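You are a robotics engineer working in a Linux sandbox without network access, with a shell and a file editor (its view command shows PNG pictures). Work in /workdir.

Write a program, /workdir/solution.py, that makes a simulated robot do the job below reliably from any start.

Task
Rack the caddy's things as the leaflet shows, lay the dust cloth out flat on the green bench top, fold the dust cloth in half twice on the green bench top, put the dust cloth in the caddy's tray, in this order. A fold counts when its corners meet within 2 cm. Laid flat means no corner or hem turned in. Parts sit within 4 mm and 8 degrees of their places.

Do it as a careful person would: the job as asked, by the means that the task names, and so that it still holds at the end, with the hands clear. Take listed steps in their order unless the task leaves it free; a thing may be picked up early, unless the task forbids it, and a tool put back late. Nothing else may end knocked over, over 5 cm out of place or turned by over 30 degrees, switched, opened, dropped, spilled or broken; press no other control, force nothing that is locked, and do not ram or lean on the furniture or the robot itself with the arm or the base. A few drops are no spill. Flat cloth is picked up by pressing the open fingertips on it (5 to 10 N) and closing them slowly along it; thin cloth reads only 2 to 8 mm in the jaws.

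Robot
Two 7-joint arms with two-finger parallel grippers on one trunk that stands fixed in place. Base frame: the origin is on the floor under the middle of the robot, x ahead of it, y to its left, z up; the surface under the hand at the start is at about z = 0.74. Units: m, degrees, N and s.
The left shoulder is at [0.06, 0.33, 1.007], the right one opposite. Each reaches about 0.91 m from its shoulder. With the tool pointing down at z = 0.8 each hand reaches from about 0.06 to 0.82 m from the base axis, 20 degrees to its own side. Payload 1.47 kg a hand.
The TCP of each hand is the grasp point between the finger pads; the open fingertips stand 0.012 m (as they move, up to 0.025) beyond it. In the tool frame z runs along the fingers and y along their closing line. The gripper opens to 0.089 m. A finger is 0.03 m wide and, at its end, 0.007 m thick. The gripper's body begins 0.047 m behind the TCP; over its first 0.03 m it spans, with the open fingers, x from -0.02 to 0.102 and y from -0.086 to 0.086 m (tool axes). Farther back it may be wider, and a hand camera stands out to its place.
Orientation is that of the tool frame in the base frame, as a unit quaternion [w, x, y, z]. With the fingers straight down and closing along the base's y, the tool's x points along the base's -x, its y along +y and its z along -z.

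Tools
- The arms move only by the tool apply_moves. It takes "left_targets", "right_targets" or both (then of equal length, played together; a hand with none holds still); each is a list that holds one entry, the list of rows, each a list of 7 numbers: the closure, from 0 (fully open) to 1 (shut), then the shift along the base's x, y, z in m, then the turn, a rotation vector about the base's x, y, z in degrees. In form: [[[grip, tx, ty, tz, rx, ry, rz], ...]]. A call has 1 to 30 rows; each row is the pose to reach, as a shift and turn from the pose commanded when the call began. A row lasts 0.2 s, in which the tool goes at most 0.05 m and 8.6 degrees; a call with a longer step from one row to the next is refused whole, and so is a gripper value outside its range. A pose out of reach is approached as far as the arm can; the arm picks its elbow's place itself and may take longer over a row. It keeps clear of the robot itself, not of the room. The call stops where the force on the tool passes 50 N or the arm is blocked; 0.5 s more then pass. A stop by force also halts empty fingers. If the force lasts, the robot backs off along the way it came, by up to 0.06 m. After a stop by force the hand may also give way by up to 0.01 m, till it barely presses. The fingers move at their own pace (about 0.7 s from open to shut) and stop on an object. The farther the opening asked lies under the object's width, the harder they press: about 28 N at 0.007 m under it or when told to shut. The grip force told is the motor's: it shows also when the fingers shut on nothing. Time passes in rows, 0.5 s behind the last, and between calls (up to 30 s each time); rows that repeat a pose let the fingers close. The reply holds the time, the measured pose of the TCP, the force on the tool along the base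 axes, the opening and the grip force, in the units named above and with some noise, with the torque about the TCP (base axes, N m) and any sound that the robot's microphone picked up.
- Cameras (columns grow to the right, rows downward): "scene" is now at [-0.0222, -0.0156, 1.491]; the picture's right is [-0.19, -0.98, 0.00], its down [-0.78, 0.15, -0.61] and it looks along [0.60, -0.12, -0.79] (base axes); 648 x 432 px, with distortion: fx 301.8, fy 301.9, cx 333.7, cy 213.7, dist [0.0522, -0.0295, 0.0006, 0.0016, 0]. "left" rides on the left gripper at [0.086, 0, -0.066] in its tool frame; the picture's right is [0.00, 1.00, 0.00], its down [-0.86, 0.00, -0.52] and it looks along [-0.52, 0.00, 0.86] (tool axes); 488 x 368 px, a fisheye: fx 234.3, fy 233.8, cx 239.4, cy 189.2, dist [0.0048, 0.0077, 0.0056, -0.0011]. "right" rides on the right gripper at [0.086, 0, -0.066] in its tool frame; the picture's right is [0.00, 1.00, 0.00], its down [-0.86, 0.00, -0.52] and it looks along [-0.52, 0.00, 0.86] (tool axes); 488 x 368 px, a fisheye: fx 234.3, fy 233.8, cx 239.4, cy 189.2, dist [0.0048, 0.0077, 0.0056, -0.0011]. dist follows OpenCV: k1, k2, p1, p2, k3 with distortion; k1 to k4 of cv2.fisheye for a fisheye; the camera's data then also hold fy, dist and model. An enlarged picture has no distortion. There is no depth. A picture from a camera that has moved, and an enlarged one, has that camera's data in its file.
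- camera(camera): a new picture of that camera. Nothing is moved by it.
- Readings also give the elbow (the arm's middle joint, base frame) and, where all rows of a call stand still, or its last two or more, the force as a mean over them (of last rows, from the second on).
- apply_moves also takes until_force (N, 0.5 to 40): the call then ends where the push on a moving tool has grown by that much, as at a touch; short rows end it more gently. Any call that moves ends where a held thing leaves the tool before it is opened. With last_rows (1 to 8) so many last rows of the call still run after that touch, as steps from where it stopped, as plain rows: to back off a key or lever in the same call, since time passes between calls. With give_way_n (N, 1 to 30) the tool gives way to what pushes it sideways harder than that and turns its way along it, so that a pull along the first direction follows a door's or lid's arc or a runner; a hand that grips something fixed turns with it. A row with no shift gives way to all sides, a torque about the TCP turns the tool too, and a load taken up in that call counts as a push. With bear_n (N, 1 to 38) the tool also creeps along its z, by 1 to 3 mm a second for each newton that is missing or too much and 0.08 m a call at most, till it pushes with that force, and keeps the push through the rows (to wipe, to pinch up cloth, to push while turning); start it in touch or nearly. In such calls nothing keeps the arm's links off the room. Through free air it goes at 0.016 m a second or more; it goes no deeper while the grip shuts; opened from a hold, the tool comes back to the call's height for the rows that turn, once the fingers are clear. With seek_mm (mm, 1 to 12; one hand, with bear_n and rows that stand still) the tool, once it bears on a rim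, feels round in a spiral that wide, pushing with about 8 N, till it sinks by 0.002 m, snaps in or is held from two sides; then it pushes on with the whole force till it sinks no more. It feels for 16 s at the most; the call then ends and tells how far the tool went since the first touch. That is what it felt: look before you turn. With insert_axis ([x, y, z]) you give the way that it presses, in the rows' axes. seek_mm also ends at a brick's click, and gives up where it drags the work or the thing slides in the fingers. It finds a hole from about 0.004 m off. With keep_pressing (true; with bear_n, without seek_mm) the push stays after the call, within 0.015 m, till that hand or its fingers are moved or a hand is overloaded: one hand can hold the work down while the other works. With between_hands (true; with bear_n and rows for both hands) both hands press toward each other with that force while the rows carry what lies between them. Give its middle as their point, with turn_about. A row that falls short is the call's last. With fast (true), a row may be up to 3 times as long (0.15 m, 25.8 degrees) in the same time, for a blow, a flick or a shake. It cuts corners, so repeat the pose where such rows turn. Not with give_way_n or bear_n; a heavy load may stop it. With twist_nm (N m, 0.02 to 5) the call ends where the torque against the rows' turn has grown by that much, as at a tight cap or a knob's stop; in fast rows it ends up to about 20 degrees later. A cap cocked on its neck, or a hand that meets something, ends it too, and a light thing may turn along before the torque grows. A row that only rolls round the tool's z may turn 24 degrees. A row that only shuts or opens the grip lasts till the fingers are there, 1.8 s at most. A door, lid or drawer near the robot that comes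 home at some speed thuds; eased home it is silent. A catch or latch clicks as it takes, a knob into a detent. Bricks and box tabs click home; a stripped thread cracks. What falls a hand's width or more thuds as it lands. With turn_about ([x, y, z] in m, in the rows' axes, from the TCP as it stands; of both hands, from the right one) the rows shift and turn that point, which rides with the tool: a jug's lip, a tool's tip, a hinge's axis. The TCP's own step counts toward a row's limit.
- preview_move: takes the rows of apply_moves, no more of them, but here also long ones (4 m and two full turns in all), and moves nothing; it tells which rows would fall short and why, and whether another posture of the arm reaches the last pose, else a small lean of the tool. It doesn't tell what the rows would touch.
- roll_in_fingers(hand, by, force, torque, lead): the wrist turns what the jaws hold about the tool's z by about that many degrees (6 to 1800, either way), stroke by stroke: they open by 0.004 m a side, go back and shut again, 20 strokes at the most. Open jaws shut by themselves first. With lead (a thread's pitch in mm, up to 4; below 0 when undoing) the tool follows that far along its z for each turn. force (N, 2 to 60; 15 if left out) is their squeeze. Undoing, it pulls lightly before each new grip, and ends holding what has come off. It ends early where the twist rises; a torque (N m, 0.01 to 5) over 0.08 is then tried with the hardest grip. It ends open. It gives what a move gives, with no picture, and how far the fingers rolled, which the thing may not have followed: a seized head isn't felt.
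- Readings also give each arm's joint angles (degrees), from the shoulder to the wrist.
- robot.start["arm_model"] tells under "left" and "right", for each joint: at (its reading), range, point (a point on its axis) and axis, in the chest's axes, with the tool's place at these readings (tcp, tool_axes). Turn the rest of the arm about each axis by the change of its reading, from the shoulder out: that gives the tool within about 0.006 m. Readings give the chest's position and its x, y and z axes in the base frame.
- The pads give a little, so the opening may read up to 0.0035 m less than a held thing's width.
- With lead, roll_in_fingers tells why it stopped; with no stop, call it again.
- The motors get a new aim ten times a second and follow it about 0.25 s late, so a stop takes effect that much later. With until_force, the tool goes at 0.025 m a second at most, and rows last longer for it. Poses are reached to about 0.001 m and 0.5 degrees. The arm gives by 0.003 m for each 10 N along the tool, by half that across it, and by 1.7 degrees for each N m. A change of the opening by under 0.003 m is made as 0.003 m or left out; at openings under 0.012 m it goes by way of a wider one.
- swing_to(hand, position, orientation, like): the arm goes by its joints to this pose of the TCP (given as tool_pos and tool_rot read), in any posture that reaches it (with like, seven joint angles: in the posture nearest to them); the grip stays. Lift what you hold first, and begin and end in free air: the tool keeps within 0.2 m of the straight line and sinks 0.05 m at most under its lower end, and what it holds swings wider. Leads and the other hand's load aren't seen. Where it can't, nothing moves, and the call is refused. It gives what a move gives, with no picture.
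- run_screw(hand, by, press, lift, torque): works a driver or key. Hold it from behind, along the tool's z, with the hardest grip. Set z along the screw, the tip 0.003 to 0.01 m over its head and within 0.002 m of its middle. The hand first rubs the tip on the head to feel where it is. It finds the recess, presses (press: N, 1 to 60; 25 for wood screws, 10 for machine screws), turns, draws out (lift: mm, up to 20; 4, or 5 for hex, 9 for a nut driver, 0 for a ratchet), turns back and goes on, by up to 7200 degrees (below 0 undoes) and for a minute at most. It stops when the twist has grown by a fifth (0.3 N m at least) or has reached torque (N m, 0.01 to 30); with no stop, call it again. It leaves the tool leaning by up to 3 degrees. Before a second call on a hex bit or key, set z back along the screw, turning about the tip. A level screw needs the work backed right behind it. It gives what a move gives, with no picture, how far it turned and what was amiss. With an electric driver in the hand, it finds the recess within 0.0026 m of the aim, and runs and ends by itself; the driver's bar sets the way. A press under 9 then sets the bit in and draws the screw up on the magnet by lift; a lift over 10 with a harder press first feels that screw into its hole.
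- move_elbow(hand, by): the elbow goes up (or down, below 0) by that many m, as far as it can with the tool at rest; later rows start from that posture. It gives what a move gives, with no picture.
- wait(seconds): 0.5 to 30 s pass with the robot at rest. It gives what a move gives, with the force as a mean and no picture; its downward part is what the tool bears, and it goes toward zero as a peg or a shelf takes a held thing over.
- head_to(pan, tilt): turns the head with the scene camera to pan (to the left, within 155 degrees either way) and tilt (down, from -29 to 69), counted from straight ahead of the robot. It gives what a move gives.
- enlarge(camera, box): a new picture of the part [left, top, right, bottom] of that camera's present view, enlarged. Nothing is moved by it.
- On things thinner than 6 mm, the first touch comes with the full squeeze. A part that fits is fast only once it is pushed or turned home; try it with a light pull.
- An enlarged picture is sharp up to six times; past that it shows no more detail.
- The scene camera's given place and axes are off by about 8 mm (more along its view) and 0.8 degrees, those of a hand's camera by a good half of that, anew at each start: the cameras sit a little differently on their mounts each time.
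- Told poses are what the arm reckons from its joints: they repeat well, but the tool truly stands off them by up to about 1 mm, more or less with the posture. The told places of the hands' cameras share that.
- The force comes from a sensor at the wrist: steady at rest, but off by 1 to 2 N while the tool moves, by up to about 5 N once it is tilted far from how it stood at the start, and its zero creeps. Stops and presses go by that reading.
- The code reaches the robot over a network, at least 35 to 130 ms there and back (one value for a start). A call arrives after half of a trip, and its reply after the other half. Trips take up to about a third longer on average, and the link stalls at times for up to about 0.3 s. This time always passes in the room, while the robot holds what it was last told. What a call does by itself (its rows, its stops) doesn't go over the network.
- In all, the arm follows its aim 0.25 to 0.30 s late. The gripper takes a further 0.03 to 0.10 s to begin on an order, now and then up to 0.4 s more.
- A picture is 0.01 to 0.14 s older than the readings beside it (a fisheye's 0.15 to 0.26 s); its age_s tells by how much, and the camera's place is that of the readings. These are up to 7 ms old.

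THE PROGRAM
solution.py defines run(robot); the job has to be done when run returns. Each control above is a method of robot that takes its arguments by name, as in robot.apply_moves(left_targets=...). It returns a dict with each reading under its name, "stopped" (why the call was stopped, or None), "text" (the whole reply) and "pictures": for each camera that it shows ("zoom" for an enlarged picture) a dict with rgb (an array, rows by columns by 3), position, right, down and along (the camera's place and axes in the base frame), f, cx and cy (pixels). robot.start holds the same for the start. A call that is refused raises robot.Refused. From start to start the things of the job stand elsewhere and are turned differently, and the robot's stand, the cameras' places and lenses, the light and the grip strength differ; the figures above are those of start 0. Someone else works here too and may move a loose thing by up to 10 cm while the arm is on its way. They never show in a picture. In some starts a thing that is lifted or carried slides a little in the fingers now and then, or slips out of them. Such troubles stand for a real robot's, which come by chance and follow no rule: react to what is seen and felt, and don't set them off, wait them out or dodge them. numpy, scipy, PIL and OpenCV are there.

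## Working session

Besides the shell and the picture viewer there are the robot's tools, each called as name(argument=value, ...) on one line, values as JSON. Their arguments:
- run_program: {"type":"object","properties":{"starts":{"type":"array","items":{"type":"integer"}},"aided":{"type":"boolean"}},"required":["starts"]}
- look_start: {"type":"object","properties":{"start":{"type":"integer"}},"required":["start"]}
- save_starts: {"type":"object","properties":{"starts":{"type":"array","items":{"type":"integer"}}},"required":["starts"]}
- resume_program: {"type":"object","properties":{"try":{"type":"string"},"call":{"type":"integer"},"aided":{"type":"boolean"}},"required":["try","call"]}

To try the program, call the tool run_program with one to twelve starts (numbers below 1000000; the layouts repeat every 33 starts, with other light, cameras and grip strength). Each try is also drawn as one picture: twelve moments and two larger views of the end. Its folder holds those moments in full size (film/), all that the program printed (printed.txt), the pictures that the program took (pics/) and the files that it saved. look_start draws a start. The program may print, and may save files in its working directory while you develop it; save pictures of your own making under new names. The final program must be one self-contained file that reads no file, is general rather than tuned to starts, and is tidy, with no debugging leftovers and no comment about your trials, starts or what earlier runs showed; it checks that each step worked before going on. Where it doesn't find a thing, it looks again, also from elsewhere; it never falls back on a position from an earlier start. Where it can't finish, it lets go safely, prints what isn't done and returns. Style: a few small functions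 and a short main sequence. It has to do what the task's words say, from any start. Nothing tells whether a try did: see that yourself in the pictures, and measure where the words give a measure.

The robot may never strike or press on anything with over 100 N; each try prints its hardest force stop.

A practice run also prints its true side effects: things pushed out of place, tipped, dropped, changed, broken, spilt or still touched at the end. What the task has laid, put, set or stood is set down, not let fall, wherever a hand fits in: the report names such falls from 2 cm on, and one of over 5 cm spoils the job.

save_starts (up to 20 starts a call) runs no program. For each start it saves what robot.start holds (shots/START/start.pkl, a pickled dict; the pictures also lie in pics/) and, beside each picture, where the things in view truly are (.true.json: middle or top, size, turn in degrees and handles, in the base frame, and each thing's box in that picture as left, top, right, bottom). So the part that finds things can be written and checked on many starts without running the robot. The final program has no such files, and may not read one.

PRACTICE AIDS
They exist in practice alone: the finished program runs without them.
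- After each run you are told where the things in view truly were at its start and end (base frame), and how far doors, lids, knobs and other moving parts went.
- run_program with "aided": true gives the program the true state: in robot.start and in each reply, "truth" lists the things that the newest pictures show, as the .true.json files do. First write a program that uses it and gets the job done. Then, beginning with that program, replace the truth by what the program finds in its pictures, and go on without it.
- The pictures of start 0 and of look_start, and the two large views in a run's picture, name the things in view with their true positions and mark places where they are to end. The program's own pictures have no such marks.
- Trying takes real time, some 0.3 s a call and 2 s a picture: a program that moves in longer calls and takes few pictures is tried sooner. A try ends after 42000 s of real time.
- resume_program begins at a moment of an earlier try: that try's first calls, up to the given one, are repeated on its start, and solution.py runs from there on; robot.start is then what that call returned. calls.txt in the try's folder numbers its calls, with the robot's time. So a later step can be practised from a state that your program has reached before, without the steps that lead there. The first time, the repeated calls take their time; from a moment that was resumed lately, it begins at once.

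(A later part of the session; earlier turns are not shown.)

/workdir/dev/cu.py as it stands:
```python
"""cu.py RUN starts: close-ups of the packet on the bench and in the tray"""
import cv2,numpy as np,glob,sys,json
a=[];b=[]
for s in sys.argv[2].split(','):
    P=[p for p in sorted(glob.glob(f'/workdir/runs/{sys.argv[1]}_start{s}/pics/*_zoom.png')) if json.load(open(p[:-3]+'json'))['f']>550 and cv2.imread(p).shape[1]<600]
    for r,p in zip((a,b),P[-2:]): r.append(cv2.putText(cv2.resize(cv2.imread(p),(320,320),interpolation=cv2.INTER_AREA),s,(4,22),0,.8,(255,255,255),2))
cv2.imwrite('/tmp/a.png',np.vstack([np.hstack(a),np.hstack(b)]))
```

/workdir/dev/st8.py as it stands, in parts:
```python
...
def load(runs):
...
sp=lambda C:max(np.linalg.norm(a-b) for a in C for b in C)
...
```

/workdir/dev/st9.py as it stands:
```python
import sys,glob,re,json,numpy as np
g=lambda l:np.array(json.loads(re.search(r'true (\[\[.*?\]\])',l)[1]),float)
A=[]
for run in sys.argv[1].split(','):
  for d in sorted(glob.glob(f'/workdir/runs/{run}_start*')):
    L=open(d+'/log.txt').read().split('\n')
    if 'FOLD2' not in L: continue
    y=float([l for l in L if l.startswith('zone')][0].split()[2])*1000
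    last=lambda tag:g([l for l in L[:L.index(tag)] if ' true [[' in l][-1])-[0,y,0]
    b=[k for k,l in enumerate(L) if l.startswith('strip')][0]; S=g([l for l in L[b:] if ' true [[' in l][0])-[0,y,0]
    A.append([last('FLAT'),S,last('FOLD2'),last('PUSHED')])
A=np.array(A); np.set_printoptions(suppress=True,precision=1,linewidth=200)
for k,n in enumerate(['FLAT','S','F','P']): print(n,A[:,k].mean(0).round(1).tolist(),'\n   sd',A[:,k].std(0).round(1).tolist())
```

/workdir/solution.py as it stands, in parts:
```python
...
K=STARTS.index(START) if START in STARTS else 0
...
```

run_program(starts=[429,434,440,441,442,443,444,449,451,455,458,461], aided=true)

```text
start 429: the program ran to its end; ended at 516 s after 272 calls; force stops 0; side effects: none; picture: runs/036_start429/film.png
truly, at the start (base frame, m): blue tester pot middle [0.452, -0.427, 0.774], turned -7.0 degrees; green tester pot middle [0.47, -0.282, 0.774], turned -7.0 degrees; red tester pot middle [0.615, -0.301, 0.774], turned -7.0 degrees; roller sleeve middle [0.606, -0.373, 0.796], turned -97.0 degrees; roller sleeve middle [0.597, -0.445, 0.796], turned -97.0 degrees; yellow edging tape middle [0.538, -0.324, 0.758], turned -97.0 degrees; purple edging tape middle [0.528, -0.404, 0.758], turned -97.0 degrees; sanding sponge middle [0.461, -0.355, 0.783], turned 173.0 degrees; dust cloth middle [0.606, 0.198, 0.757], its own corners [[0.7, 0.322, 0.745], [0.493, 0.284, 0.745], [0.498, 0.08, 0.755], [0.723, 0.114, 0.745]], 43% lying open; green bench top top [0.721, -0.12, 0.74], turned -90.0 degrees; caddy's tray top [0.533, -0.364, 0.746], turned -97.0 degrees; paint caddy middle [0.59, -0.371, 0.775], turned -97.0 degrees; cloth tray middle [0.607, 0.196, 0.748],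 turned -81.0 degrees
truly, at the end (base frame, m): blue tester pot middle [0.688, -0.316, 0.774], turned 64.0 degrees; green tester pot middle [0.677, -0.387, 0.774], turned 74.0 degrees; red tester pot middle [0.667, -0.458, 0.774], turned 64.0 degrees; roller sleeve middle [0.745, -0.305, 0.816], turned -102.0 degrees; roller sleeve middle [0.721, -0.483, 0.816], turned -100.0 degrees; yellow edging tape middle [0.739, -0.359, 0.778], turned -125.0 degrees; purple edging tape middle [0.738, -0.359, 0.802], turned -102.0 degrees; sanding sponge middle [0.728, -0.425, 0.783], turned -98.0 degrees; dust cloth middle [0.538, -0.346, 0.756], its own corners [[0.457, -0.277, 0.748], [0.458, -0.288, 0.752], [0.455, -0.286, 0.754], [0.456, -0.283, 0.754]], 24% lying open; green bench top top [0.721, -0.12, 0.74], turned -90.0 degrees; caddy's tray top [0.532, -0.366, 0.746], turned -98.0 degrees

start 434: the program ran to its end; ended at 515 s after 275 calls; force stops 0; side effects: none; picture: runs/036_start434/film.png
truly, at the start (base frame, m): blue tester pot middle [0.785, -0.399, 0.774], turned 158.0 degrees; green tester pot middle [0.731, -0.534, 0.774], turned 158.0 degrees; red tester pot middle [0.595, -0.481, 0.774], turned 158.0 degrees; roller sleeve middle [0.622, -0.413, 0.796], turned 68.0 degrees; roller sleeve middle [0.649, -0.345, 0.796], turned 68.0 degrees; yellow edging tape middle [0.675, -0.477, 0.758], turned 68.0 degrees; purple edging tape middle [0.705, -0.402, 0.758], turned 68.0 degrees; sanding sponge middle [0.758, -0.467, 0.783], turned -22.0 degrees; dust cloth middle [0.604, 0.392, 0.757], its own corners [[0.714, 0.502, 0.745], [0.504, 0.492, 0.745], [0.481, 0.29, 0.755], [0.708, 0.293, 0.745]], 42% lying open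; green bench top top [0.671, 0.03, 0.74], turned -90.0 degrees; leaflet middle [0.799, 0.004, 0.873], turned -86.0 degrees; cloth tray middle [0.604, 0.389, 0.748], turned -88.0 degrees
truly, at the end (base frame, m): blue tester pot middle [0.522, -0.456, 0.774], turned 68.0 degrees; green tester pot middle [0.549, -0.389, 0.774], turned 77.0 degrees; red tester pot middle [0.575, -0.322, 0.774], turned 97.0 degrees; roller sleeve middle [0.464, -0.452, 0.816], turned 68.0 degrees; roller sleeve middle [0.53, -0.285, 0.816], turned 68.0 degrees; yellow edging tape middle [0.483, -0.402, 0.778], turned 109.0 degrees; purple edging tape middle [0.483, -0.402, 0.802], turned 88.0 degrees; sanding sponge middle [0.507, -0.341, 0.783], turned 67.0 degrees; dust cloth middle [0.699, -0.453, 0.755], its own corners [[0.788, -0.384, 0.747], [0.774, -0.382, 0.75], [0.792, -0.39, 0.748], [0.785, -0.394, 0.752]], 23% lying open; green bench top top [0.671, 0.03, 0.74], turned -90.0 degrees; caddy's tray top [0.686, -0.442, 0.746], turned 69.0 degrees

start 440: the program ran to its end; ended at 530 s after 290 calls; force stops 0; side effects: none; picture: runs/036_start440/film.png
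truly, at the start (base frame, m): blue tester pot middle [0.413, -0.173, 0.774], turned -38.0 degrees; green tester pot middle [0.502, -0.058, 0.774], turned -38.0 degrees; red tester pot middle [0.617, -0.147, 0.774], turned -38.0 degrees; roller sleeve middle [0.573, -0.205, 0.796], turned -128.0 degrees; roller sleeve middle [0.528, -0.262, 0.796], turned -128.0 degrees; yellow edging tape middle [0.539, -0.128, 0.758], turned -128.0 degrees; purple edging tape middle [0.49, -0.192, 0.758], turned -128.0 degrees; sanding sponge middle [0.457, -0.116, 0.783], turned 142.0 degrees; dust cloth middle [0.618, 0.216, 0.757], its own corners [[0.719, 0.336, 0.745], [0.51, 0.308, 0.745], [0.504, 0.105, 0.755], [0.731, 0.127, 0.745]], 42% lying open; green bench top top [0.671, -0.02, 0.74], turned -90.0 degrees; caddy's tray top [0.515, -0.16, 0.746], turned -128.0 degrees; paint caddy middle [0.56, -0.195, 0.775], turned -128.0 degrees; cloth tray middle [0.619, 0.214, 0.748], turned -84.0 degrees
truly, at the end (base frame, m): blue tester pot middle [0.677, -0.201, 0.774], turned 53.0 degrees; green tester pot middle [0.632, -0.256, 0.774], turned 45.0 degrees; red tester pot middle [0.587, -0.312, 0.774], turned 5.0 degrees; roller sleeve middle [0.62, -0.36, 0.816], turned -127.0 degrees; roller sleeve middle [0.732, -0.221, 0.816], turned -123.0 degrees; yellow edging tape middle [0.698, -0.264, 0.778], turned -153.0 degrees; purple edging tape middle [0.698, -0.264, 0.802], turned -130.0 degrees; sanding sponge middle [0.657, -0.314, 0.783], turned 52.0 degrees; dust cloth middle [0.516, -0.14, 0.754], its own corners [[0.487, -0.039, 0.747], [0.484, -0.047, 0.749], [0.493, -0.039, 0.747], [0.5, -0.036, 0.747]], 24% lying open; green bench top top [0.671, -0.02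, 0.74], turned -90.0 degrees; caddy's tray top [0.517, -0.163, 0.746], turned -129.0 degrees

start 441: the program ran to its end; ended at 494 s after 262 calls; force stops 0; side effects: none; picture: runs/036_start441/film.png
truly, at the start (base frame, m): blue tester pot middle [0.621, -0.763, 0.774], turned 63.0 degrees; green tester pot middle [0.49, -0.697, 0.774], turned 63.0 degrees; red tester pot middle [0.556, -0.567, 0.774], turned 63.0 degrees; roller sleeve middle [0.621, -0.6, 0.796], turned -27.0 degrees; roller sleeve middle [0.686, -0.633, 0.796], turned -27.0 degrees; yellow edging tape middle [0.553, -0.647, 0.758], turned -27.0 degrees; purple edging tape middle [0.624, -0.683, 0.758], turned -27.0 degrees; sanding sponge middle [0.556, -0.73, 0.783], turned -117.0 degrees; dust cloth middle [0.605, 0.165, 0.757], its own corners [[0.709, 0.282, 0.745], [0.5, 0.261, 0.745], [0.487, 0.057, 0.755], [0.714, 0.072, 0.745]], 42% lying open; green bench top top [0.721, -0.12, 0.74], turned -90.0 degrees; caddy's tray top [0.588, -0.665, 0.746], turned -27.0 degrees; cloth tray middle [0.605, 0.163, 0.748], turned -85.0 degrees; paint caddy middle [0.614, -0.614, 0.775], turned -27.0 degrees; leaflet middle [0.867, -0.013, 0.873], turned -91.0 degrees
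truly, at the end (base frame, m): blue tester pot middle [0.587, -0.502, 0.774], turned -27.0 degrees; green tester pot middle [0.653, -0.534, 0.774], turned -18.0 degrees; red tester pot middle [0.716, -0.566, 0.774], turned -45.0 degrees; roller sleeve middle [0.596, -0.444, 0.816], turned -27.0 degrees; roller sleeve middle [0.757, -0.524, 0.816], turned -28.0 degrees; yellow edging tape middle [0.644, -0.467, 0.778], turned 22.0 degrees; purple edging tape middle [0.644, -0.467, 0.802], turned -6.0 degrees; sanding sponge middle [0.704, -0.496, 0.783], turned -27.0 degrees; dust cloth middle [0.598, -0.654, 0.755], its own corners [[0.545, -0.56, 0.748], [0.54, -0.571, 0.751], [0.542, -0.552, 0.749], [0.542, -0.56, 0.752]], 24% lying open; green bench top top [0.721, -0.12, 0.74], turned -90.0 degrees; caddy's tray top [0.586, -0.666, 0.746], turned -27.0 degrees

start 442: the program ran to its end; ended at 552 s after 294 calls; force stops 0; side effects: none; picture: runs/036_start442/film.png
truly, at the start (base frame, m): blue tester pot middle [0.576, -0.315, 0.774], turned -71.0 degrees; green tester pot middle [0.714, -0.267, 0.774], turned -71.0 degrees; red tester pot middle [0.762, -0.405, 0.774], turned -71.0 degrees; roller sleeve middle [0.693, -0.429, 0.796], turned -161.0 degrees; roller sleeve middle [0.624, -0.453, 0.796], turned -161.0 degrees; yellow edging tape middle [0.707, -0.347, 0.758], turned -161.0 degrees; purple edging tape middle [0.631, -0.373, 0.758], turned -161.0 degrees; sanding sponge middle [0.645, -0.291, 0.783], turned 109.0 degrees; dust cloth middle [0.717, 0.252, 0.757], its own corners [[0.839, 0.35, 0.745], [0.629, 0.364, 0.745], [0.583, 0.165, 0.755], [0.81, 0.142, 0.745]], 43% lying open; green bench top top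 [0.821, -0.02, 0.74], turned -90.0 degrees; caddy's tray top [0.669, -0.36, 0.746], turned -161.0 degrees
truly, at the end (base frame, m): blue tester pot middle [0.785, -0.487, 0.774], turned 9.0 degrees; green tester pot middle [0.716, -0.509, 0.774], turned -3.0 degrees; red tester pot middle [0.647, -0.528, 0.774], turned -24.0 degrees; roller sleeve middle [0.819, -0.536, 0.816], turned -169.0 degrees; roller sleeve middle [0.646, -0.587, 0.816], turned -165.0 degrees; yellow edging tape middle [0.767, -0.553, 0.778], turned 164.0 degrees; purple edging tape middle [0.767, -0.553, 0.802], turned -175.0 degrees; sanding sponge middle [0.704, -0.572, 0.783], turned 16.0 degrees; dust cloth middle [0.69, -0.361, 0.752], its own corners [[0.732, -0.258, 0.747], [0.72, -0.263, 0.749], [0.725, -0.262, 0.749], [0.728, -0.262, 0.752]], 26% lying open; green bench top top [0.821, -0.02, 0.74], turned -90.0 degrees; caddy's tray top [0.674, -0.367, 0.746], turned -163.0 degrees

start 443: the program ran to its end; ended at 461 s after 248 calls; force stops 0; side effects: none; picture: runs/036_start443/film.png
truly, at the start (base frame, m): blue tester pot middle [0.634, -0.597, 0.774], turned 94.0 degrees; green tester pot middle [0.488, -0.607, 0.774], turned 94.0 degrees; red tester pot middle [0.478, -0.462, 0.774], turned 94.0 degrees; roller sleeve middle [0.551, -0.457, 0.796], turned 4.0 degrees; roller sleeve middle [0.624, -0.452, 0.796], turned 4.0 degrees; yellow edging tape middle [0.516, -0.532, 0.758], turned 4.0 degrees; purple edging tape middle [0.596, -0.527, 0.758], turned 4.0 degrees; sanding sponge middle [0.561, -0.602, 0.783], turned -86.0 degrees; dust cloth middle [0.44, 0.289, 0.757], its own corners [[0.544, 0.405, 0.745], [0.335,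 0.383, 0.745], [0.323, 0.18, 0.755], [0.55, 0.196, 0.745]], 43% lying open; green bench top top [0.571, 0.03, 0.74], turned -90.0 degrees; caddy's tray top [0.556, -0.53, 0.746], turned 4.0 degrees; leaflet middle [0.72, 0.08, 0.873], turned -94.0 degrees; cloth tray middle [0.441, 0.286, 0.748], turned -85.0 degrees
truly, at the end (base frame, m): blue tester pot middle [0.475, -0.387, 0.774], turned 3.0 degrees; green tester pot middle [0.547, -0.382, 0.774], turned 13.0 degrees; red tester pot middle [0.619, -0.378, 0.774], turned 68.0 degrees; roller sleeve middle [0.452, -0.333, 0.816], turned 3.0 degrees; roller sleeve middle [0.632, -0.321, 0.816], turned 3.0 degrees; yellow edging tape middle [0.508, -0.328, 0.778], turned 54.0 degrees; purple edging tape middle [0.507, -0.328, 0.802], turned 25.0 degrees; sanding sponge middle [0.574, -0.324, 0.783], turned 4.0 degrees; dust cloth middle [0.556, -0.511, 0.756], its own corners [[0.468, -0.456, 0.747], [0.47, -0.465, 0.75], [0.47, -0.455, 0.75], [0.473, -0.448, 0.754]], 23% lying open; green bench top top [0.571, 0.03, 0.74], turned -90.0 degrees; caddy's tray top [0.556, -0.53, 0.746], turned 4.0 degrees

start 444: the program ran to its end; ended at 501 s after 264 calls; force stops 0; side effects: none; picture: runs/036_start444/film.png
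truly, at the start (base frame, m): blue tester pot middle [0.752, -0.393, 0.774], turned -179.0 degrees; green tester pot middle [0.754, -0.539, 0.774], turned -179.0 degrees; red tester pot middle [0.608, -0.541, 0.774], turned -179.0 degrees; roller sleeve middle [0.607, -0.468, 0.796], turned 91.0 degrees; roller sleeve middle [0.606, -0.395, 0.796], turned 91.0 degrees; yellow edging tape middle [0.681, -0.507, 0.758], turned 91.0 degrees; purple edging tape middle [0.68, -0.427, 0.758], turned 91.0 degrees; sanding sponge middle [0.753, -0.466, 0.783], turned 1.0 degrees; dust cloth middle [0.623, 0.201, 0.757], its own corners [[0.721, 0.323, 0.745], [0.512, 0.29, 0.745], [0.511, 0.086, 0.755], [0.737, 0.114, 0.745]], 43% lying open; green bench top top [0.771, -0.12, 0.74], turned -90.0 degrees; caddy's tray top [0.68, -0.467, 0.746], turned 91.0 degrees; cloth tray middle [0.623, 0.199, 0.748], turned -82.0 degrees; leaflet middle [0.91, -0.069, 0.873], turned -85.0 degrees
truly, at the end (base frame, m): blue tester pot middle [0.525, -0.538, 0.774], turned -94.0 degrees; green tester pot middle [0.525, -0.467, 0.774], turned -100.0 degrees; red tester pot middle [0.528, -0.394, 0.774], turned -133.0 degrees; roller sleeve middle [0.472, -0.377, 0.816], turned 88.0 degrees; roller sleeve middle [0.469, -0.556, 0.816], turned 86.0 degrees; yellow edging tape middle [0.468, -0.502, 0.778], turned 64.0 degrees; purple edging tape middle [0.468, -0.501, 0.802], turned 82.0 degrees; sanding sponge middle [0.47, -0.438, 0.783], turned -92.0 degrees; dust cloth middle [0.689, -0.47, 0.754], its own corners [[0.763, -0.386, 0.747], [0.749, -0.385, 0.749], [0.757, -0.383, 0.749], [0.758, -0.391, 0.753]], 26% lying open; green bench top top [0.771, -0.12, 0.74], turned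 -90.0 degrees; caddy's tray top [0.674, -0.469, 0.746], turned 89.0 degrees

start 449: the program ran to its end; ended at 550 s after 286 calls; force stops 0; side effects: none; picture: runs/036_start449/film.png
truly, at the start (base frame, m): blue tester pot middle [0.787, -0.318, 0.774], turned 178.0 degrees; green tester pot middle [0.781, -0.463, 0.774], turned 178.0 degrees; red tester pot middle [0.636, -0.458, 0.774], turned 178.0 degrees; roller sleeve middle [0.638, -0.385, 0.796], turned 88.0 degrees; roller sleeve middle [0.641, -0.312, 0.796], turned 88.0 degrees; yellow edging tape middle [0.71, -0.428, 0.758], turned 88.0 degrees; purple edging tape middle [0.713, -0.348, 0.758], turned 88.0 degrees; sanding sponge middle [0.784, -0.39, 0.783], turned -2.0 degrees; dust cloth middle [0.533, 0.374, 0.757], its own corners [[0.66, 0.465, 0.745], [0.451, 0.49, 0.745], [0.394, 0.294, 0.755], [0.619, 0.26, 0.745]], 43% lying open; green bench top top [0.671, 0.03, 0.74], turned -90.0 degrees; caddy's tray top [0.711, -0.388, 0.746], turned 88.0 degrees; paint caddy middle [0.654, -0.386, 0.775], turned 88.0 degrees; cloth tray middle [0.533, 0.372, 0.748], turned -98.0 degrees; leaflet middle [0.797, 0.143, 0.873], turned -91.0 degrees
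truly, at the end (base frame, m): blue tester pot middle [0.556, -0.467, 0.774], turned 13.0 degrees; green tester pot middle [0.553, -0.397, 0.774], turned -91.0 degrees; red tester pot middle [0.55, -0.325, 0.774], turned -89.0 degrees; roller sleeve middle [0.494, -0.309, 0.816], turned 96.0 degrees; roller sleeve middle [0.502, -0.487, 0.816], turned 93.0 degrees; yellow edging tape middle [0.499, -0.433, 0.778], turned 63.0 degrees; purple edging tape middle [0.499, -0.433, 0.802], turned 85.0 degrees; sanding sponge middle [0.495, -0.368, 0.783], turned 93.0 degrees; dust cloth middle [0.72, -0.387, 0.755], its own corners [[0.78, -0.298, 0.747], [0.766, -0.301, 0.749], [0.772, -0.3, 0.749], [0.78, -0.303, 0.753]], 23% lying open; green bench top top [0.671, 0.03, 0.74], turned -90.0 degrees; caddy's tray top [0.701, -0.39, 0.746], turned 92.0 degrees

start 451: the program ran to its end; ended at 478 s after 258 calls; force stops 0; side effects: none; picture: runs/036_start451/film.png
truly, at the start (base frame, m): blue tester pot middle [0.574, -0.645, 0.774], turned 54.0 degrees; green tester pot middle [0.455, -0.56, 0.774], turned 54.0 degrees; red tester pot middle [0.54, -0.441, 0.774], turned 54.0 degrees; roller sleeve middle [0.6, -0.484, 0.796], turned -36.0 degrees; roller sleeve middle [0.659, -0.526, 0.796], turned -36.0 degrees; yellow edging tape middle [0.524, -0.52, 0.758], turned -36.0 degrees; purple edging tape middle [0.59, -0.566, 0.758], turned -36.0 degrees; sanding sponge middle [0.514, -0.602, 0.783], turned -126.0 degrees; dust cloth middle [0.645, 0.242, 0.757], its own corners [[0.751, 0.356, 0.745], [0.541, 0.339, 0.745], [0.525, 0.135, 0.755], [0.753, 0.147, 0.745]], 43% lying open; green bench top top [0.771, -0.02, 0.74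], turned -90.0 degrees; caddy's tray top [0.557, -0.543, 0.746], turned -36.0 degrees; cloth tray middle [0.645, 0.24, 0.748], turned -86.0 degrees
truly, at the end (base frame, m): blue tester pot middle [0.578, -0.381, 0.774], turned -34.0 degrees; green tester pot middle [0.637, -0.421, 0.774], turned -25.0 degrees; red tester pot middle [0.696, -0.462, 0.774], turned 31.0 degrees; roller sleeve middle [0.594, -0.325, 0.816], turned -34.0 degrees; roller sleeve middle [0.742, -0.427, 0.816], turned -34.0 degrees; yellow edging tape middle [0.64, -0.355, 0.778], turned 11.0 degrees; purple edging tape middle [0.639, -0.355, 0.802], turned -19.0 degrees; sanding sponge middle [0.694, -0.392, 0.783], turned -34.0 degrees; dust cloth middle [0.565, -0.525, 0.757], its own corners [[0.526, -0.429, 0.747], [0.521, -0.44, 0.75], [0.525, -0.429, 0.749], [0.531, -0.427, 0.752]], 23% lying open; green bench top top [0.771, -0.02, 0.74], turned -90.0 degrees; caddy's tray top [0.553, -0.544, 0.746], turned -34.0 degrees

start 455: the program ran to its end; ended at 545 s after 279 calls; force stops 0; side effects: none; picture: runs/036_start455/film.png
truly, at the start (base frame, m): blue tester pot middle [0.507, -0.251, 0.774], turned 4.0 degrees; green tester pot middle [0.496, -0.105, 0.774], turned 4.0 degrees; red tester pot middle [0.642, -0.095, 0.774], turned 4.0 degrees; roller sleeve middle [0.647, -0.168, 0.796], turned -86.0 degrees; roller sleeve middle [0.652, -0.24, 0.796], turned -86.0 degrees; yellow edging tape middle [0.571, -0.133, 0.758], turned -86.0 degrees; purple edging tape middle [0.577, -0.213, 0.758], turned -86.0 degrees; sanding sponge middle [0.501, -0.178, 0.783], turned -176.0 degrees; dust cloth middle [0.643, 0.312, 0.757], its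 own corners [[0.699, 0.457, 0.745], [0.51, 0.363, 0.745], [0.571, 0.168, 0.755], [0.778, 0.263, 0.745]], 43% lying open; green bench top top [0.721, 0.03, 0.74], turned -90.0 degrees; caddy's tray top [0.574, -0.173, 0.746], turned -86.0 degrees; cloth tray middle [0.644, 0.31, 0.748], turned -65.0 degrees; paint caddy middle [0.631, -0.169, 0.775], turned -86.0 degrees
truly, at the end (base frame, m): blue tester pot middle [0.705, -0.087, 0.774], turned 102.0 degrees; green tester pot middle [0.714, -0.158, 0.774], turned 90.0 degrees; red tester pot middle [0.72, -0.229, 0.774], turned 87.0 degrees; roller sleeve middle [0.777, -0.242, 0.816], turned -81.0 degrees; roller sleeve middle [0.76, -0.063, 0.816], turned -81.0 degrees; yellow edging tape middle [0.766, -0.117, 0.778], turned -119.0 degrees; purple edging tape middle [0.766, -0.117, 0.802], turned -94.0 degrees; sanding sponge middle [0.774, -0.183, 0.783], turned -84.0 degrees; dust cloth middle [0.57, -0.149, 0.755], its own corners [[0.478, -0.103, 0.75], [0.482, -0.113, 0.755], [0.482, -0.101, 0.748], [0.492, -0.094, 0.75]], 22% lying open; green bench top top [0.721, 0.03, 0.74], turned -90.0 degrees; caddy's tray top [0.566, -0.172, 0.746], turned -84.0 degrees

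start 458: the program ran to its end; ended at 518 s after 275 calls; force stops 0; side effects: none; picture: runs/036_start458/film.png
truly, at the start (base frame, m): blue tester pot middle [0.651, -0.517, 0.774], turned 36.0 degrees; green tester pot middle [0.566, -0.398, 0.774], turned 36.0 degrees; red tester pot middle [0.685, -0.313, 0.774], turned 36.0 degrees; roller sleeve middle [0.727, -0.372, 0.796], turned -54.0 degrees; roller sleeve middle [0.77, -0.432, 0.796], turned -54.0 degrees; yellow edging tape middle [0.644, -0.382, 0.758], turned -54.0 degrees; purple edging tape middle [0.691, -0.448, 0.758], turned -54.0 degrees; sanding sponge middle [0.609, -0.458, 0.783], turned -144.0 degrees; dust cloth middle [0.658, 0.351, 0.757], its own corners [[0.757, 0.471, 0.745], [0.549, 0.441, 0.745], [0.545, 0.237, 0.755], [0.772, 0.262, 0.745]], 43% lying open; green bench top top [0.821, 0.03, 0.74], turned -90.0 degrees; caddy's tray top [0.668, -0.415, 0.746], turned -54.0 degrees; cloth tray middle [0.659, 0.349, 0.748], turned -83.0 degrees
truly, at the end (base frame, m): blue tester pot middle [0.734, -0.263, 0.774], turned -47.0 degrees; green tester pot middle [0.778, -0.32, 0.774], turned -38.0 degrees; red tester pot middle [0.822, -0.377, 0.774], turned 13.0 degrees; roller sleeve middle [0.767, -0.215, 0.816], turned -46.0 degrees; roller sleeve middle [0.878, -0.356, 0.816], turned -43.0 degrees; yellow edging tape middle [0.801, -0.257, 0.778], turned 1.0 degrees; purple edging tape middle [0.801, -0.257, 0.802], turned -43.0 degrees; sanding sponge middle [0.84, -0.309, 0.783], turned -52.0 degrees; dust cloth middle [0.68, -0.4, 0.756], its own corners [[0.67, -0.297, 0.747], [0.664, -0.304, 0.749], [0.676, -0.3, 0.748], [0.687, -0.301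, 0.748]], 23% lying open; green bench top top [0.821, 0.03, 0.74], turned -90.0 degrees; caddy's tray top [0.663, -0.411, 0.746], turned -52.0 degrees

start 461: the program ran to its end; ended at 487 s after 275 calls; force stops 0; side effects: none; picture: runs/036_start461/film.png
truly, at the start (base frame, m): blue tester pot middle [0.47, -0.366, 0.774], turned -74.0 degrees; green tester pot middle [0.61, -0.324, 0.774], turned -74.0 degrees; red tester pot middle [0.651, -0.465, 0.774], turned -74.0 degrees; roller sleeve middle [0.581, -0.485, 0.796], turned -164.0 degrees; roller sleeve middle [0.511, -0.506, 0.796], turned -164.0 degrees; yellow edging tape middle [0.599, -0.404, 0.758], turned -164.0 degrees; purple edging tape middle [0.522, -0.426, 0.758], turned -164.0 degrees; sanding sponge middle [0.54, -0.345, 0.783], turned 106.0 degrees; dust cloth middle [0.523, 0.187, 0.757], its own corners [[0.637, 0.294, 0.745], [0.427, 0.292, 0.745], [0.396, 0.09, 0.755], [0.624, 0.085, 0.745]], 43% lying open; green bench top top [0.671, -0.12, 0.74], turned -90.0 degrees; caddy's tray top [0.56, -0.415, 0.746], turned -164.0 degrees; cloth tray middle [0.523, 0.185, 0.748], turned -91.0 degrees; paint caddy middle [0.576, -0.47, 0.775], turned -164.0 degrees; leaflet middle [0.827, -0.033, 0.873], turned -96.0 degrees
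truly, at the end (base frame, m): blue tester pot middle [0.667, -0.539, 0.774], turned 17.0 degrees; green tester pot middle [0.599, -0.559, 0.774], turned 9.0 degrees; red tester pot middle [0.531, -0.579, 0.774], turned -23.0 degrees; roller sleeve middle [0.529, -0.637, 0.816], turned -142.0 degrees; roller sleeve middle [0.7, -0.587, 0.816], turned -163.0 degrees; yellow edging tape middle [0.648, -0.603, 0.778], turned 168.0 degrees; purple edging tape middle [0.648, -0.603, 0.802], turned -170.0 degrees; sanding sponge middle [0.586, -0.622, 0.783], turned -164.0 degrees; dust cloth middle [0.581, -0.411, 0.76], its own corners [[0.606, -0.316, 0.747], [0.597, -0.319, 0.75], [0.605, -0.315, 0.748], [0.613, -0.321, 0.749]], 19% lying open; green bench top top [0.671, -0.12, 0.74], turned -90.0 degrees; caddy's tray top [0.557, -0.417, 0.746], turned -164.0 degrees
```

```bash
cd /workdir; dev/py st8.py 036; dev/py st9.py 036; cat > dev/k2.py <<'EOF'
import sys,glob,re,json,numpy as np
g=lambda l:np.array(json.loads(re.search(r'true (\[\[.*?\]\])',l)[1]),float)
f=lambda v:'%d,%d'%tuple(np.round(v[:2]))
for d in sorted(glob.glob(f'/workdir/runs/{sys.argv[1]}_start*'),key=lambda d:open(d+'/log.txt').readline()):
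    L=open(d+'/log.txt').read().split('\n'); K={l.split()[1]:g(l) for l in L if l.strip().startswith('K ')}
    S=K['strip']
    print(d[-3:],L[0][8:],'c1:',*[f(K[k][1]-S[1]) for k in ('s0.5','s0.9','s1','free')],'| c2:',*[f(K[k][2]-S[1]) for k in ('s1','free')],'| c32y:',*[int((K[k][3]-K[k][2])[1]) for k in ('strip','s1','free','pushed','grip2','lifted')],'| c21y',*[int((K[k][2]-K[k][1])[1]) for k in ('free','pushed','grip2','lifted')],'| c30x',*[int((K[k][3]-K[k][0])[0]) for k in ('free','pushed','grip2','lifted')])
EOF
dev/py k2.py 036; dev/py br.py 036 | grep == | cut -c1-150; dev/py cu.py 036 434,441,458,461,455
```

```text
036/429 P S 2,9 3,4 F -4,4 : 2,9 -7,2 5,0 =12 | I -84,66 : -3,11 -3,3 0,2 =12 z [3 6 9 9] H12
036/440 P S 1,9 1,3 F -1,1 : 2,9 1,3 8,6 =13 | I -83,72 : -3,7 1,12 5,5 =18 z [1 3 2 1] H20
036/442 P S 4,11 0,4 F -4,2 : 4,11 0,2 5,3 =12 | I -87,71 : -1,12 1,4 1,4 =12 z [1 3 3 6] H13
036/444 P S 3,10 4,3 F -3,0 : 3,10 -3,3 12,1 =12 | I -85,72 : 1,14 -2,8 9,1 =14 z [1 3 3 7] H14
036/451 P S 3,11 1,4 F -4,2 : 2,10 -3,5 8,5 =13 | I -86,67 : -2,12 -2,10 4,7 =17 z [1 4 3 6] H17
036/458 P S 3,8 0,0 F -4,1 : 2,8 0,2 8,8 =13 | I -84,66 : -2,10 3,11 8,8 =22 z [1 4 3 2] H23
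036/434 Q S 3,9 2,4 F -3,-1 : 3,10 5,11 7,-1 =17 | I -88,58 : -2,16 1,20 6,-5 =20 z [1 4 2 6] H19
036/441 Q S 3,10 2,6 F -5,2 : 4,10 -4,14 4,-4 =15 | I -84,64 : -1,12 -6,17 3,-7 =18 z [2 6 3 7] H19
036/443 Q S 0,9 -1,1 F -4,1 : 0,9 0,4 6,5 =13 | I -81,71 : -2,9 0,10 4,7 =18 z [1 4 4 8] H18
036/449 Q S 3,11 2,5 F -1,4 : 3,10 -3,1 8,3 =13 | I -86,68 : -1,14 0,6 4,6 =14 z [1 3 3 7] H15
036/455 Q S 2,12 5,1 F -3,1 : 1,12 0,9 8,5 =16 | I -83,68 : -3,10 1,11 9,5 =20 z [ 7 11  5  5] H22
036/461 Q S 3,9 2,1 F -7,2 : 3,9 -2,5 8,5 =13 | I -83,65 : 0,10 -1,9 8,6 =17 z [1 4 2 3] H16
P F 6 [ 2.5  9.5 -2.   2.8  7.7  3.8 12.7] [0.8 1.  2.7 1.1 2.4 2.8 0.7]
P I 6 [-1.7 11.  -0.3  8.   4.5  4.5 15.9] [1.4 2.2 2.1 3.4 3.3 2.5 3.6]
Q F 6 [ 2.3 10.  -0.7  7.3  6.8  2.2 14.4] [1.4 1.  2.9 4.4 1.5 3.5 1.6]
Q I 6 [-1.5 11.8 -0.8 12.2  5.7  2.  17.8] [1.  2.5 2.4 4.8 2.2 5.7 2. ]
FLAT [[347.7, 169.9, 1.0], [5.8, 159.4, 1.0], [8.9, -175.4, 1.2], [349.6, -168.1, 1.5]] 
   sd [[3.6, 1.5, 0.0], [3.5, 4.2, 0.0], [1.7, 4.2, 0.6], [2.3, 1.3, 0.6]]
S [[14.0, 190.6, 1.0], [11.5, 180.8, 2.6], [-27.1, -151.8, -2.0], [-25.3, -148.8, -5.3]] 
   sd [[2.9, 2.0, 0.0], [2.5, 2.3, 0.5], [2.6, 1.8, 1.5], [2.6, 2.0, 2.4]]
F [[10.3, 192.1, 1.0], [7.9, 182.4, 2.9], [6.6, 187.5, 6.5], [13.8, 190.5, 7.8]] 
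   sd [[3.2, 2.5, 0.0], [2.8, 2.9, 0.3], [3.1, 3.6, 3.2], [4.2, 1.8, 1.4]]
P [[-19.8, 190.6, -1.2], [-22.2, 180.4, 0.4], [-23.8, 186.9, 3.1], [-17.4, 190.2, 6.0]] 
   sd [[3.7, 2.6, 3.3], [3.2, 2.8, 3.1], [2.2, 5.0, 3.4], [3.5, 3.0, 1.2]]
442 P c1: 0,-1 0,-1 0,1 -4,2 | c2: 13,-1 -4,4 | c32y: 4 0 3 4 2 3 | c21y 2 3 7 7 | c30x 1 0 -2 2
429 P c1: 1,2 1,2 1,3 -4,4 | c2: 10,0 -11,6 | c32y: 4 1 0 2 2 2 | c21y 2 2 3 4 | c30x -4 -4 -6 0
458 P c1: 0,-1 0,-1 0,0 -4,1 | c2: 13,0 -4,3 | c32y: 0 3 8 9 9 8 | c21y 2 3 6 6 | c30x 6 4 0 2
451 P c1: 0,0 0,0 1,2 -4,2 | c2: 12,3 -7,7 | c32y: 4 1 5 4 3 4 | c21y 5 7 10 10 | c30x 3 2 0 2
440 P c1: -1,-1 -1,-1 0,1 -1,1 | c2: 15,3 0,4 | c32y: 3 2 6 6 4 4 | c21y 3 6 13 13 | c30x 7 6 5 4
444 P c1: 0,0 0,1 -1,1 -3,0 | c2: 13,-2 -6,3 | c32y: 3 1 1 2 1 0 | c21y 3 3 9 10 | c30x 6 5 1 2
449 Q c1: 0,0 0,0 0,3 -1,4 | c2: 12,2 -4,5 | c32y: 5 -1 3 5 3 3 | c21y 1 2 7 7 | c30x 2 0 0 2
441 Q c1: -1,0 -1,0 1,2 -5,2 | c2: 10,4 -9,16 | c32y: 6 0 -4 -4 -7 -7 | c21y 14 14 17 17 | c30x -4 -4 -6 0
455 Q c1: 1,2 1,1 -1,1 -3,1 | c2: 16,13 -3,10 | c32y: 1 2 5 4 3 4 | c21y 9 11 15 14 | c30x 7 7 3 3
434 Q c1: 0,0 0,0 -2,-1 -3,-1 | c2: 18,3 2,10 | c32y: 4 1 -1 -5 -7 -6 | c21y 11 17 20 20 | c30x 9 7 6 4
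461 Q c1: 0,0 1,1 1,2 -7,2 | c2: 12,-2 -9,7 | c32y: 1 4 5 6 5 5 | c21y 5 5 9 8 | c30x 3 2 -1 3
443 Q c1: -1,-2 -1,-2 -1,0 -4,1 | c2: 16,-4 -4,5 | c32y: 1 3 5 7 6 6 | c21y 4 5 10 10 | c30x 6 3 4 3
== 429(0) P take8 lay d92 d10 
== 440(11) P take8 lay d90 d13 
== 442(13) P take9 ~ !LOST t=192.2 r:[0.6863, -0.4796, 0.8351] [108.0, 0.0, 0.0] F[-0.4, -0. lay d79 d16 d13 
== 444(15) P take8 lay d80 d12 
== 451(22) P take8 lay d80 d11 
== 458(29) P take8 lay d84 d13 
== 434(5) Q take8 lay d85 d10 
== 441(12) Q take8 lay d85 d13 
== 443(14) Q take8 lay d80 d11 
== 449(20) Q take9 ~ !LOST t=228.9 r:[0.5079, -0.464, 0.835] [1.0, -0.0, 0.0] F[-0.2, 0.4, 0 lay d82 d13 
== 455(26) Q take8 lay d88 d13 
== 461(32) Q take9 ~ !LOST t=123.7 r:[0.5315, -0.6355, 0.9145] [17.0, 0.0, 0.0] F[-0.1, 0.1, lay d84 d13 
```

View /tmp/a.png

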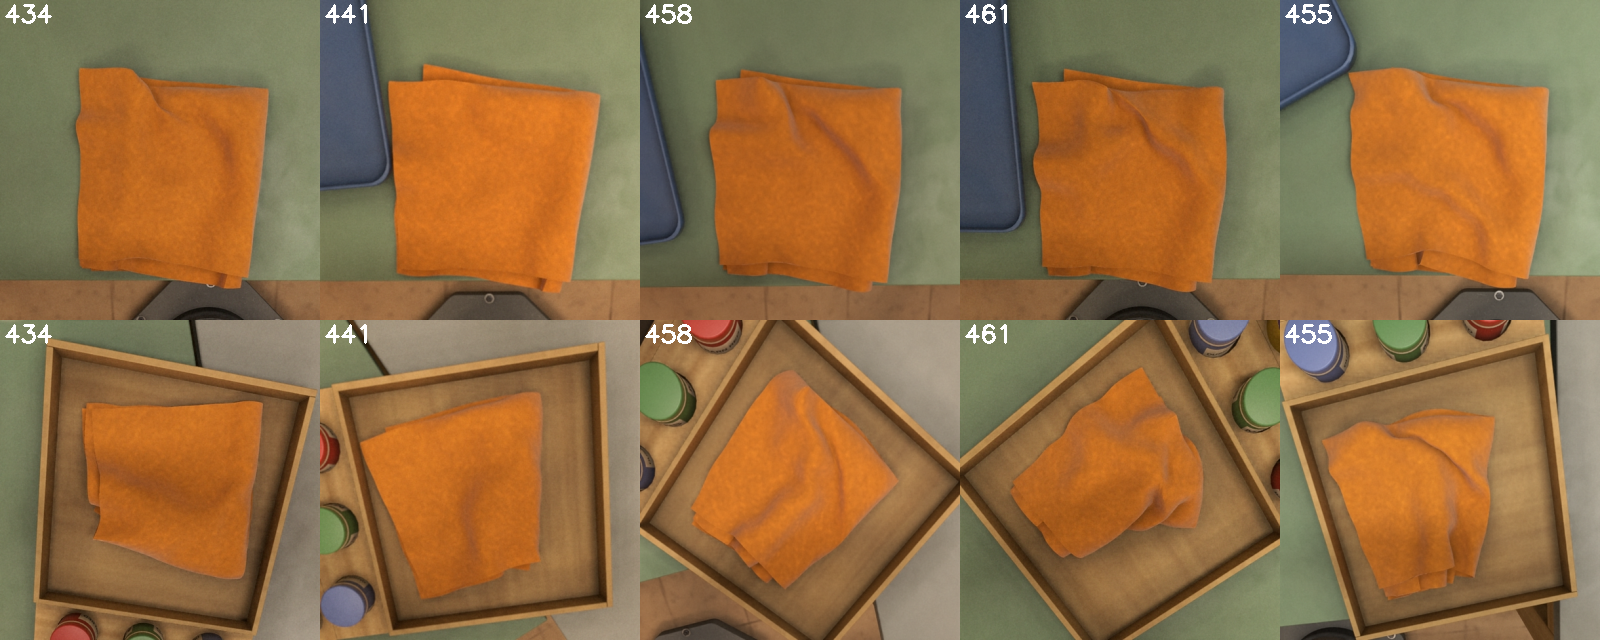

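```bash
cd /workdir; cat > dev/l.py <<'EOF'
from st8 import *
R=[r for r in load(['034','035','036']) if 'H' in r and r['v']!='B']
spring={'034':(6,5),'035':(6,4),'036':(4,3.5)}
def S(r,k,d,e,x):
    s=spring[r['s'][:3]]; C=r[k].copy(); C[1,1]+=d; C[2,1]-=d; C[2:,1]+=e-s[1]; C[2:,0]+=x-s[0]; return sp(C)
out=[]
for d in range(0,7,1):
  for e in range(-4,6,1):
    for x in (0,2,4,6):
        a=np.array([[S(r,k,d,e,x) for r in R] for k in 'FI']); m=a.max(0)
        out.append((float(np.mean(1/(1+np.exp((20-m)/1.5))).round(3)),d,e,x,a.mean(1).round(1).tolist(),np.sort(m)[-5:].round().tolist()))
out.sort()
for o in out[:5]+[o for o in out if o[1]==0][:5]: print(o)
EOF
dev/py l.py; cat > dev/l.py <<'EOF'
import glob,re,json,numpy as np
g=lambda l:np.array(json.loads(re.search(r'true (\[\[.*?\]\])',l)[1]),float)
for run in ('035','036'):
  A=[]
  for d in sorted(glob.glob(f'/workdir/runs/{run}_start*')):
    L=open(d+'/log.txt').read().split('\n'); y=float([l for l in L if l.startswith('zone')][0].split()[2])*1000
    T=[g(l)-[0,y,0] for l in L[L.index('taut'):L.index('FLAT')] if ' true [[' in l]; A.append([T[0],T[-1]])
  A=np.array(A); print(run,'laid',A[:,0,:,:2].mean(0).round().tolist(),'sd',A[:,0,:,1].std(0).round().tolist(),'drawn',A[:,1,:,:2].mean(0).round().tolist())
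  print('  shear laid',((A[:,0,0,1]+A[:,0,3,1]-A[:,0,1,1]-A[:,0,2,1])/2).round().tolist(),'\n  shear drawn',((A[:,1,0,1]+A[:,1,3,1]-A[:,1,1,1]-A[:,1,2,1])/2).round().tolist())
EOF
dev/py l.py
```

```text
(0.14, 4, 5, 4, [14.8, 14.6], [20.0, 20.0, 20.0, 20.0, 22.0])
(0.141, 3, 4, 4, [14.6, 14.5], [20.0, 20.0, 20.0, 20.0, 22.0])
(0.143, 3, 3, 6, [14.7, 14.7], [19.0, 19.0, 20.0, 20.0, 21.0])
(0.143, 3, 4, 6, [14.5, 15.0], [18.0, 19.0, 21.0, 21.0, 21.0])
(0.143, 4, 4, 6, [14.8, 14.7], [19.0, 19.0, 20.0, 20.0, 21.0])
(0.162, 0, 0, 6, [14.7, 15.1], [19.0, 19.0, 20.0, 20.0, 21.0])
(0.165, 0, 1, 6, [14.5, 15.5], [19.0, 20.0, 21.0, 21.0, 21.0])
(0.166, 0, 1, 4, [14.5, 15.1], [20.0, 20.0, 20.0, 20.0, 22.0])
(0.168, 0, 0, 4, [14.9, 14.7], [19.0, 20.0, 20.0, 20.0, 22.0])
(0.172, 0, -1, 6, [15.2, 14.9], [20.0, 20.0, 20.0, 20.0, 22.0])
035 laid [[262.0, 169.0], [-12.0, 161.0], [-19.0, -165.0], [255.0, -171.0]] sd [10.0, 3.0, 3.0, 9.0] drawn [[349.0, 171.0], [7.0, 161.0], [9.0, -174.0], [350.0, -168.0]]
  shear laid [9.0, -10.0, 0.0, 7.0, 4.0, 4.0, 5.0, 4.0, 4.0, 8.0, -30.0, 6.0] 
  shear drawn [6.0, 8.0, 8.0, 12.0, 6.0, 8.0, 14.0, 6.0, 8.0, 11.0, -0.0, 5.0]
036 laid [[261.0, 169.0], [-13.0, 162.0], [-19.0, -163.0], [252.0, -171.0]] sd [8.0, 4.0, 3.0, 8.0] drawn [[348.0, 170.0], [6.0, 159.0], [9.0, -175.0], [350.0, -168.0]]
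  shear laid [-9.0, 1.0, -10.0, -9.0, 6.0, 2.0, 7.0, 7.0, 8.0, 4.0, -7.0, -4.0] 
  shear drawn [10.0, 7.0, 8.0, 10.0, 20.0, 4.0, 10.0, 8.0, 7.0, 10.0, 6.0, 6.0]
```

```bash
cd /workdir; cat > dev/l.py <<'EOF'
from st8 import *
R=[r for r in load(['034','035','036']) if 'H' in r and r['v']!='B']
spring={'034':(6,5),'035':(6,4),'036':(4,3.5)}
def S(r,k,d1,d2,e,x,k32=1):
    s=spring[r['s'][:3]]; C=r[k].copy(); C[1,1]+=d1; C[2,1]+=d2; C[2:,1]+=e-s[1]; C[2:,0]+=x-s[0]; return sp(C)
for d1,d2 in ((0,0),(4,-4),(4,0),(6,-2),(8,-4),(8,0)):
  out=[]
  for e in range(-4,8,1):
    for x in (2,4,6):
        a=np.array([[S(r,k,d1,d2,e,x) for r in R] for k in 'FI']); m=a.max(0)
        out.append((float(np.mean(1/(1+np.exp((20-m)/1.5))).round(3)),d1,d2,e,x,a.mean(1).round(1).tolist(),np.sort(m)[-5:].round().tolist()))
  print(min(out))
EOF
dev/py l.py; python3 - <<'EOF'
import glob,cv2,json,numpy as np
ims=[]
for s in (429,434,458):
    P=[p for p in sorted(glob.glob(f'/workdir/runs/036_start{s}/pics/*_zoom.png'))]
    Z=[p for p in P if json.load(open(p[:-3]+'json'))['position'][2]<1.3]
    im=cv2.imread(Z[2]); print(Z[2][-30:],im.shape); ims.append(im)
cv2.imwrite('/tmp/a.png',np.hstack(ims))
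EOF
```

```text
(0.162, 0, 0, 0, 6, [14.7, 15.1], [19.0, 19.0, 20.0, 20.0, 21.0])
(0.14, 4, -4, 5, 4, [14.8, 14.6], [20.0, 20.0, 20.0, 20.0, 22.0])
(0.081, 4, 0, 2, 6, [13.5, 13.5], [17.0, 18.0, 19.0, 19.0, 20.0])
(0.077, 6, -2, 5, 4, [13.5, 13.3], [18.0, 18.0, 18.0, 18.0, 20.0])
(0.083, 8, -4, 7, 4, [13.9, 13.7], [18.0, 18.0, 18.0, 18.0, 20.0])
(0.044, 8, 0, 5, 4, [12.5, 12.3], [17.0, 17.0, 17.0, 17.0, 19.0])
036_start429/pics/189_zoom.png (488, 488, 3)
036_start434/pics/188_zoom.png (488, 488, 3)
036_start458/pics/191_zoom.png (488, 488, 3)
```

View /tmp/a.png

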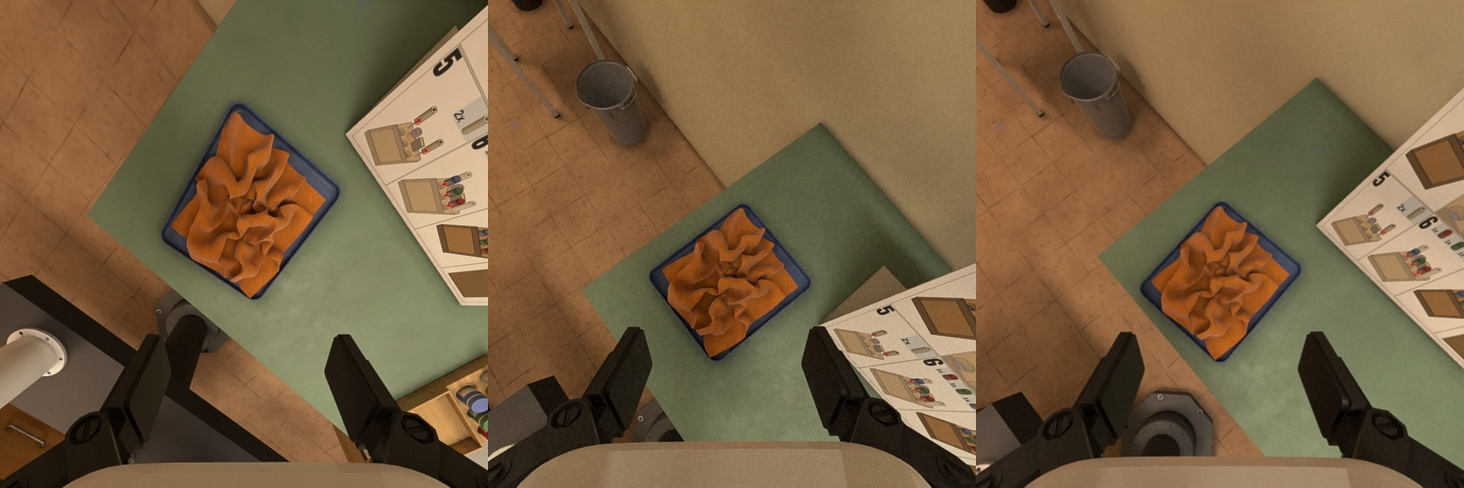

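```bash
cd /workdir; python3 - <<'EOF'
import glob,cv2,json,numpy as np
ims=[];b=[]
for s in (429,434,458):
    P=[p for p in sorted(glob.glob(f'/workdir/runs/036_start{s}/pics/*_zoom.png'))]
    Z=[p for p in P if json.load(open(p[:-3]+'json'))['position'][2]<1.3]
    for r,k in ((ims,4),(b,5)):
        im=cv2.imread(Z[k])[60:420,60:430].astype(np.float32); g=im[...,2]*.7+im[...,1]*.3; m=np.median(g[im[...,2]>1.5*im[...,1]])
        r.append(cv2.resize(np.clip((g-m)*4+150,0,255).astype(np.uint8),None,fx=1.35,fy=1.35))
cv2.imwrite('/tmp/a.png',np.vstack([np.hstack(ims),np.hstack(b)]))
EOF
```

```text
(no output)
```

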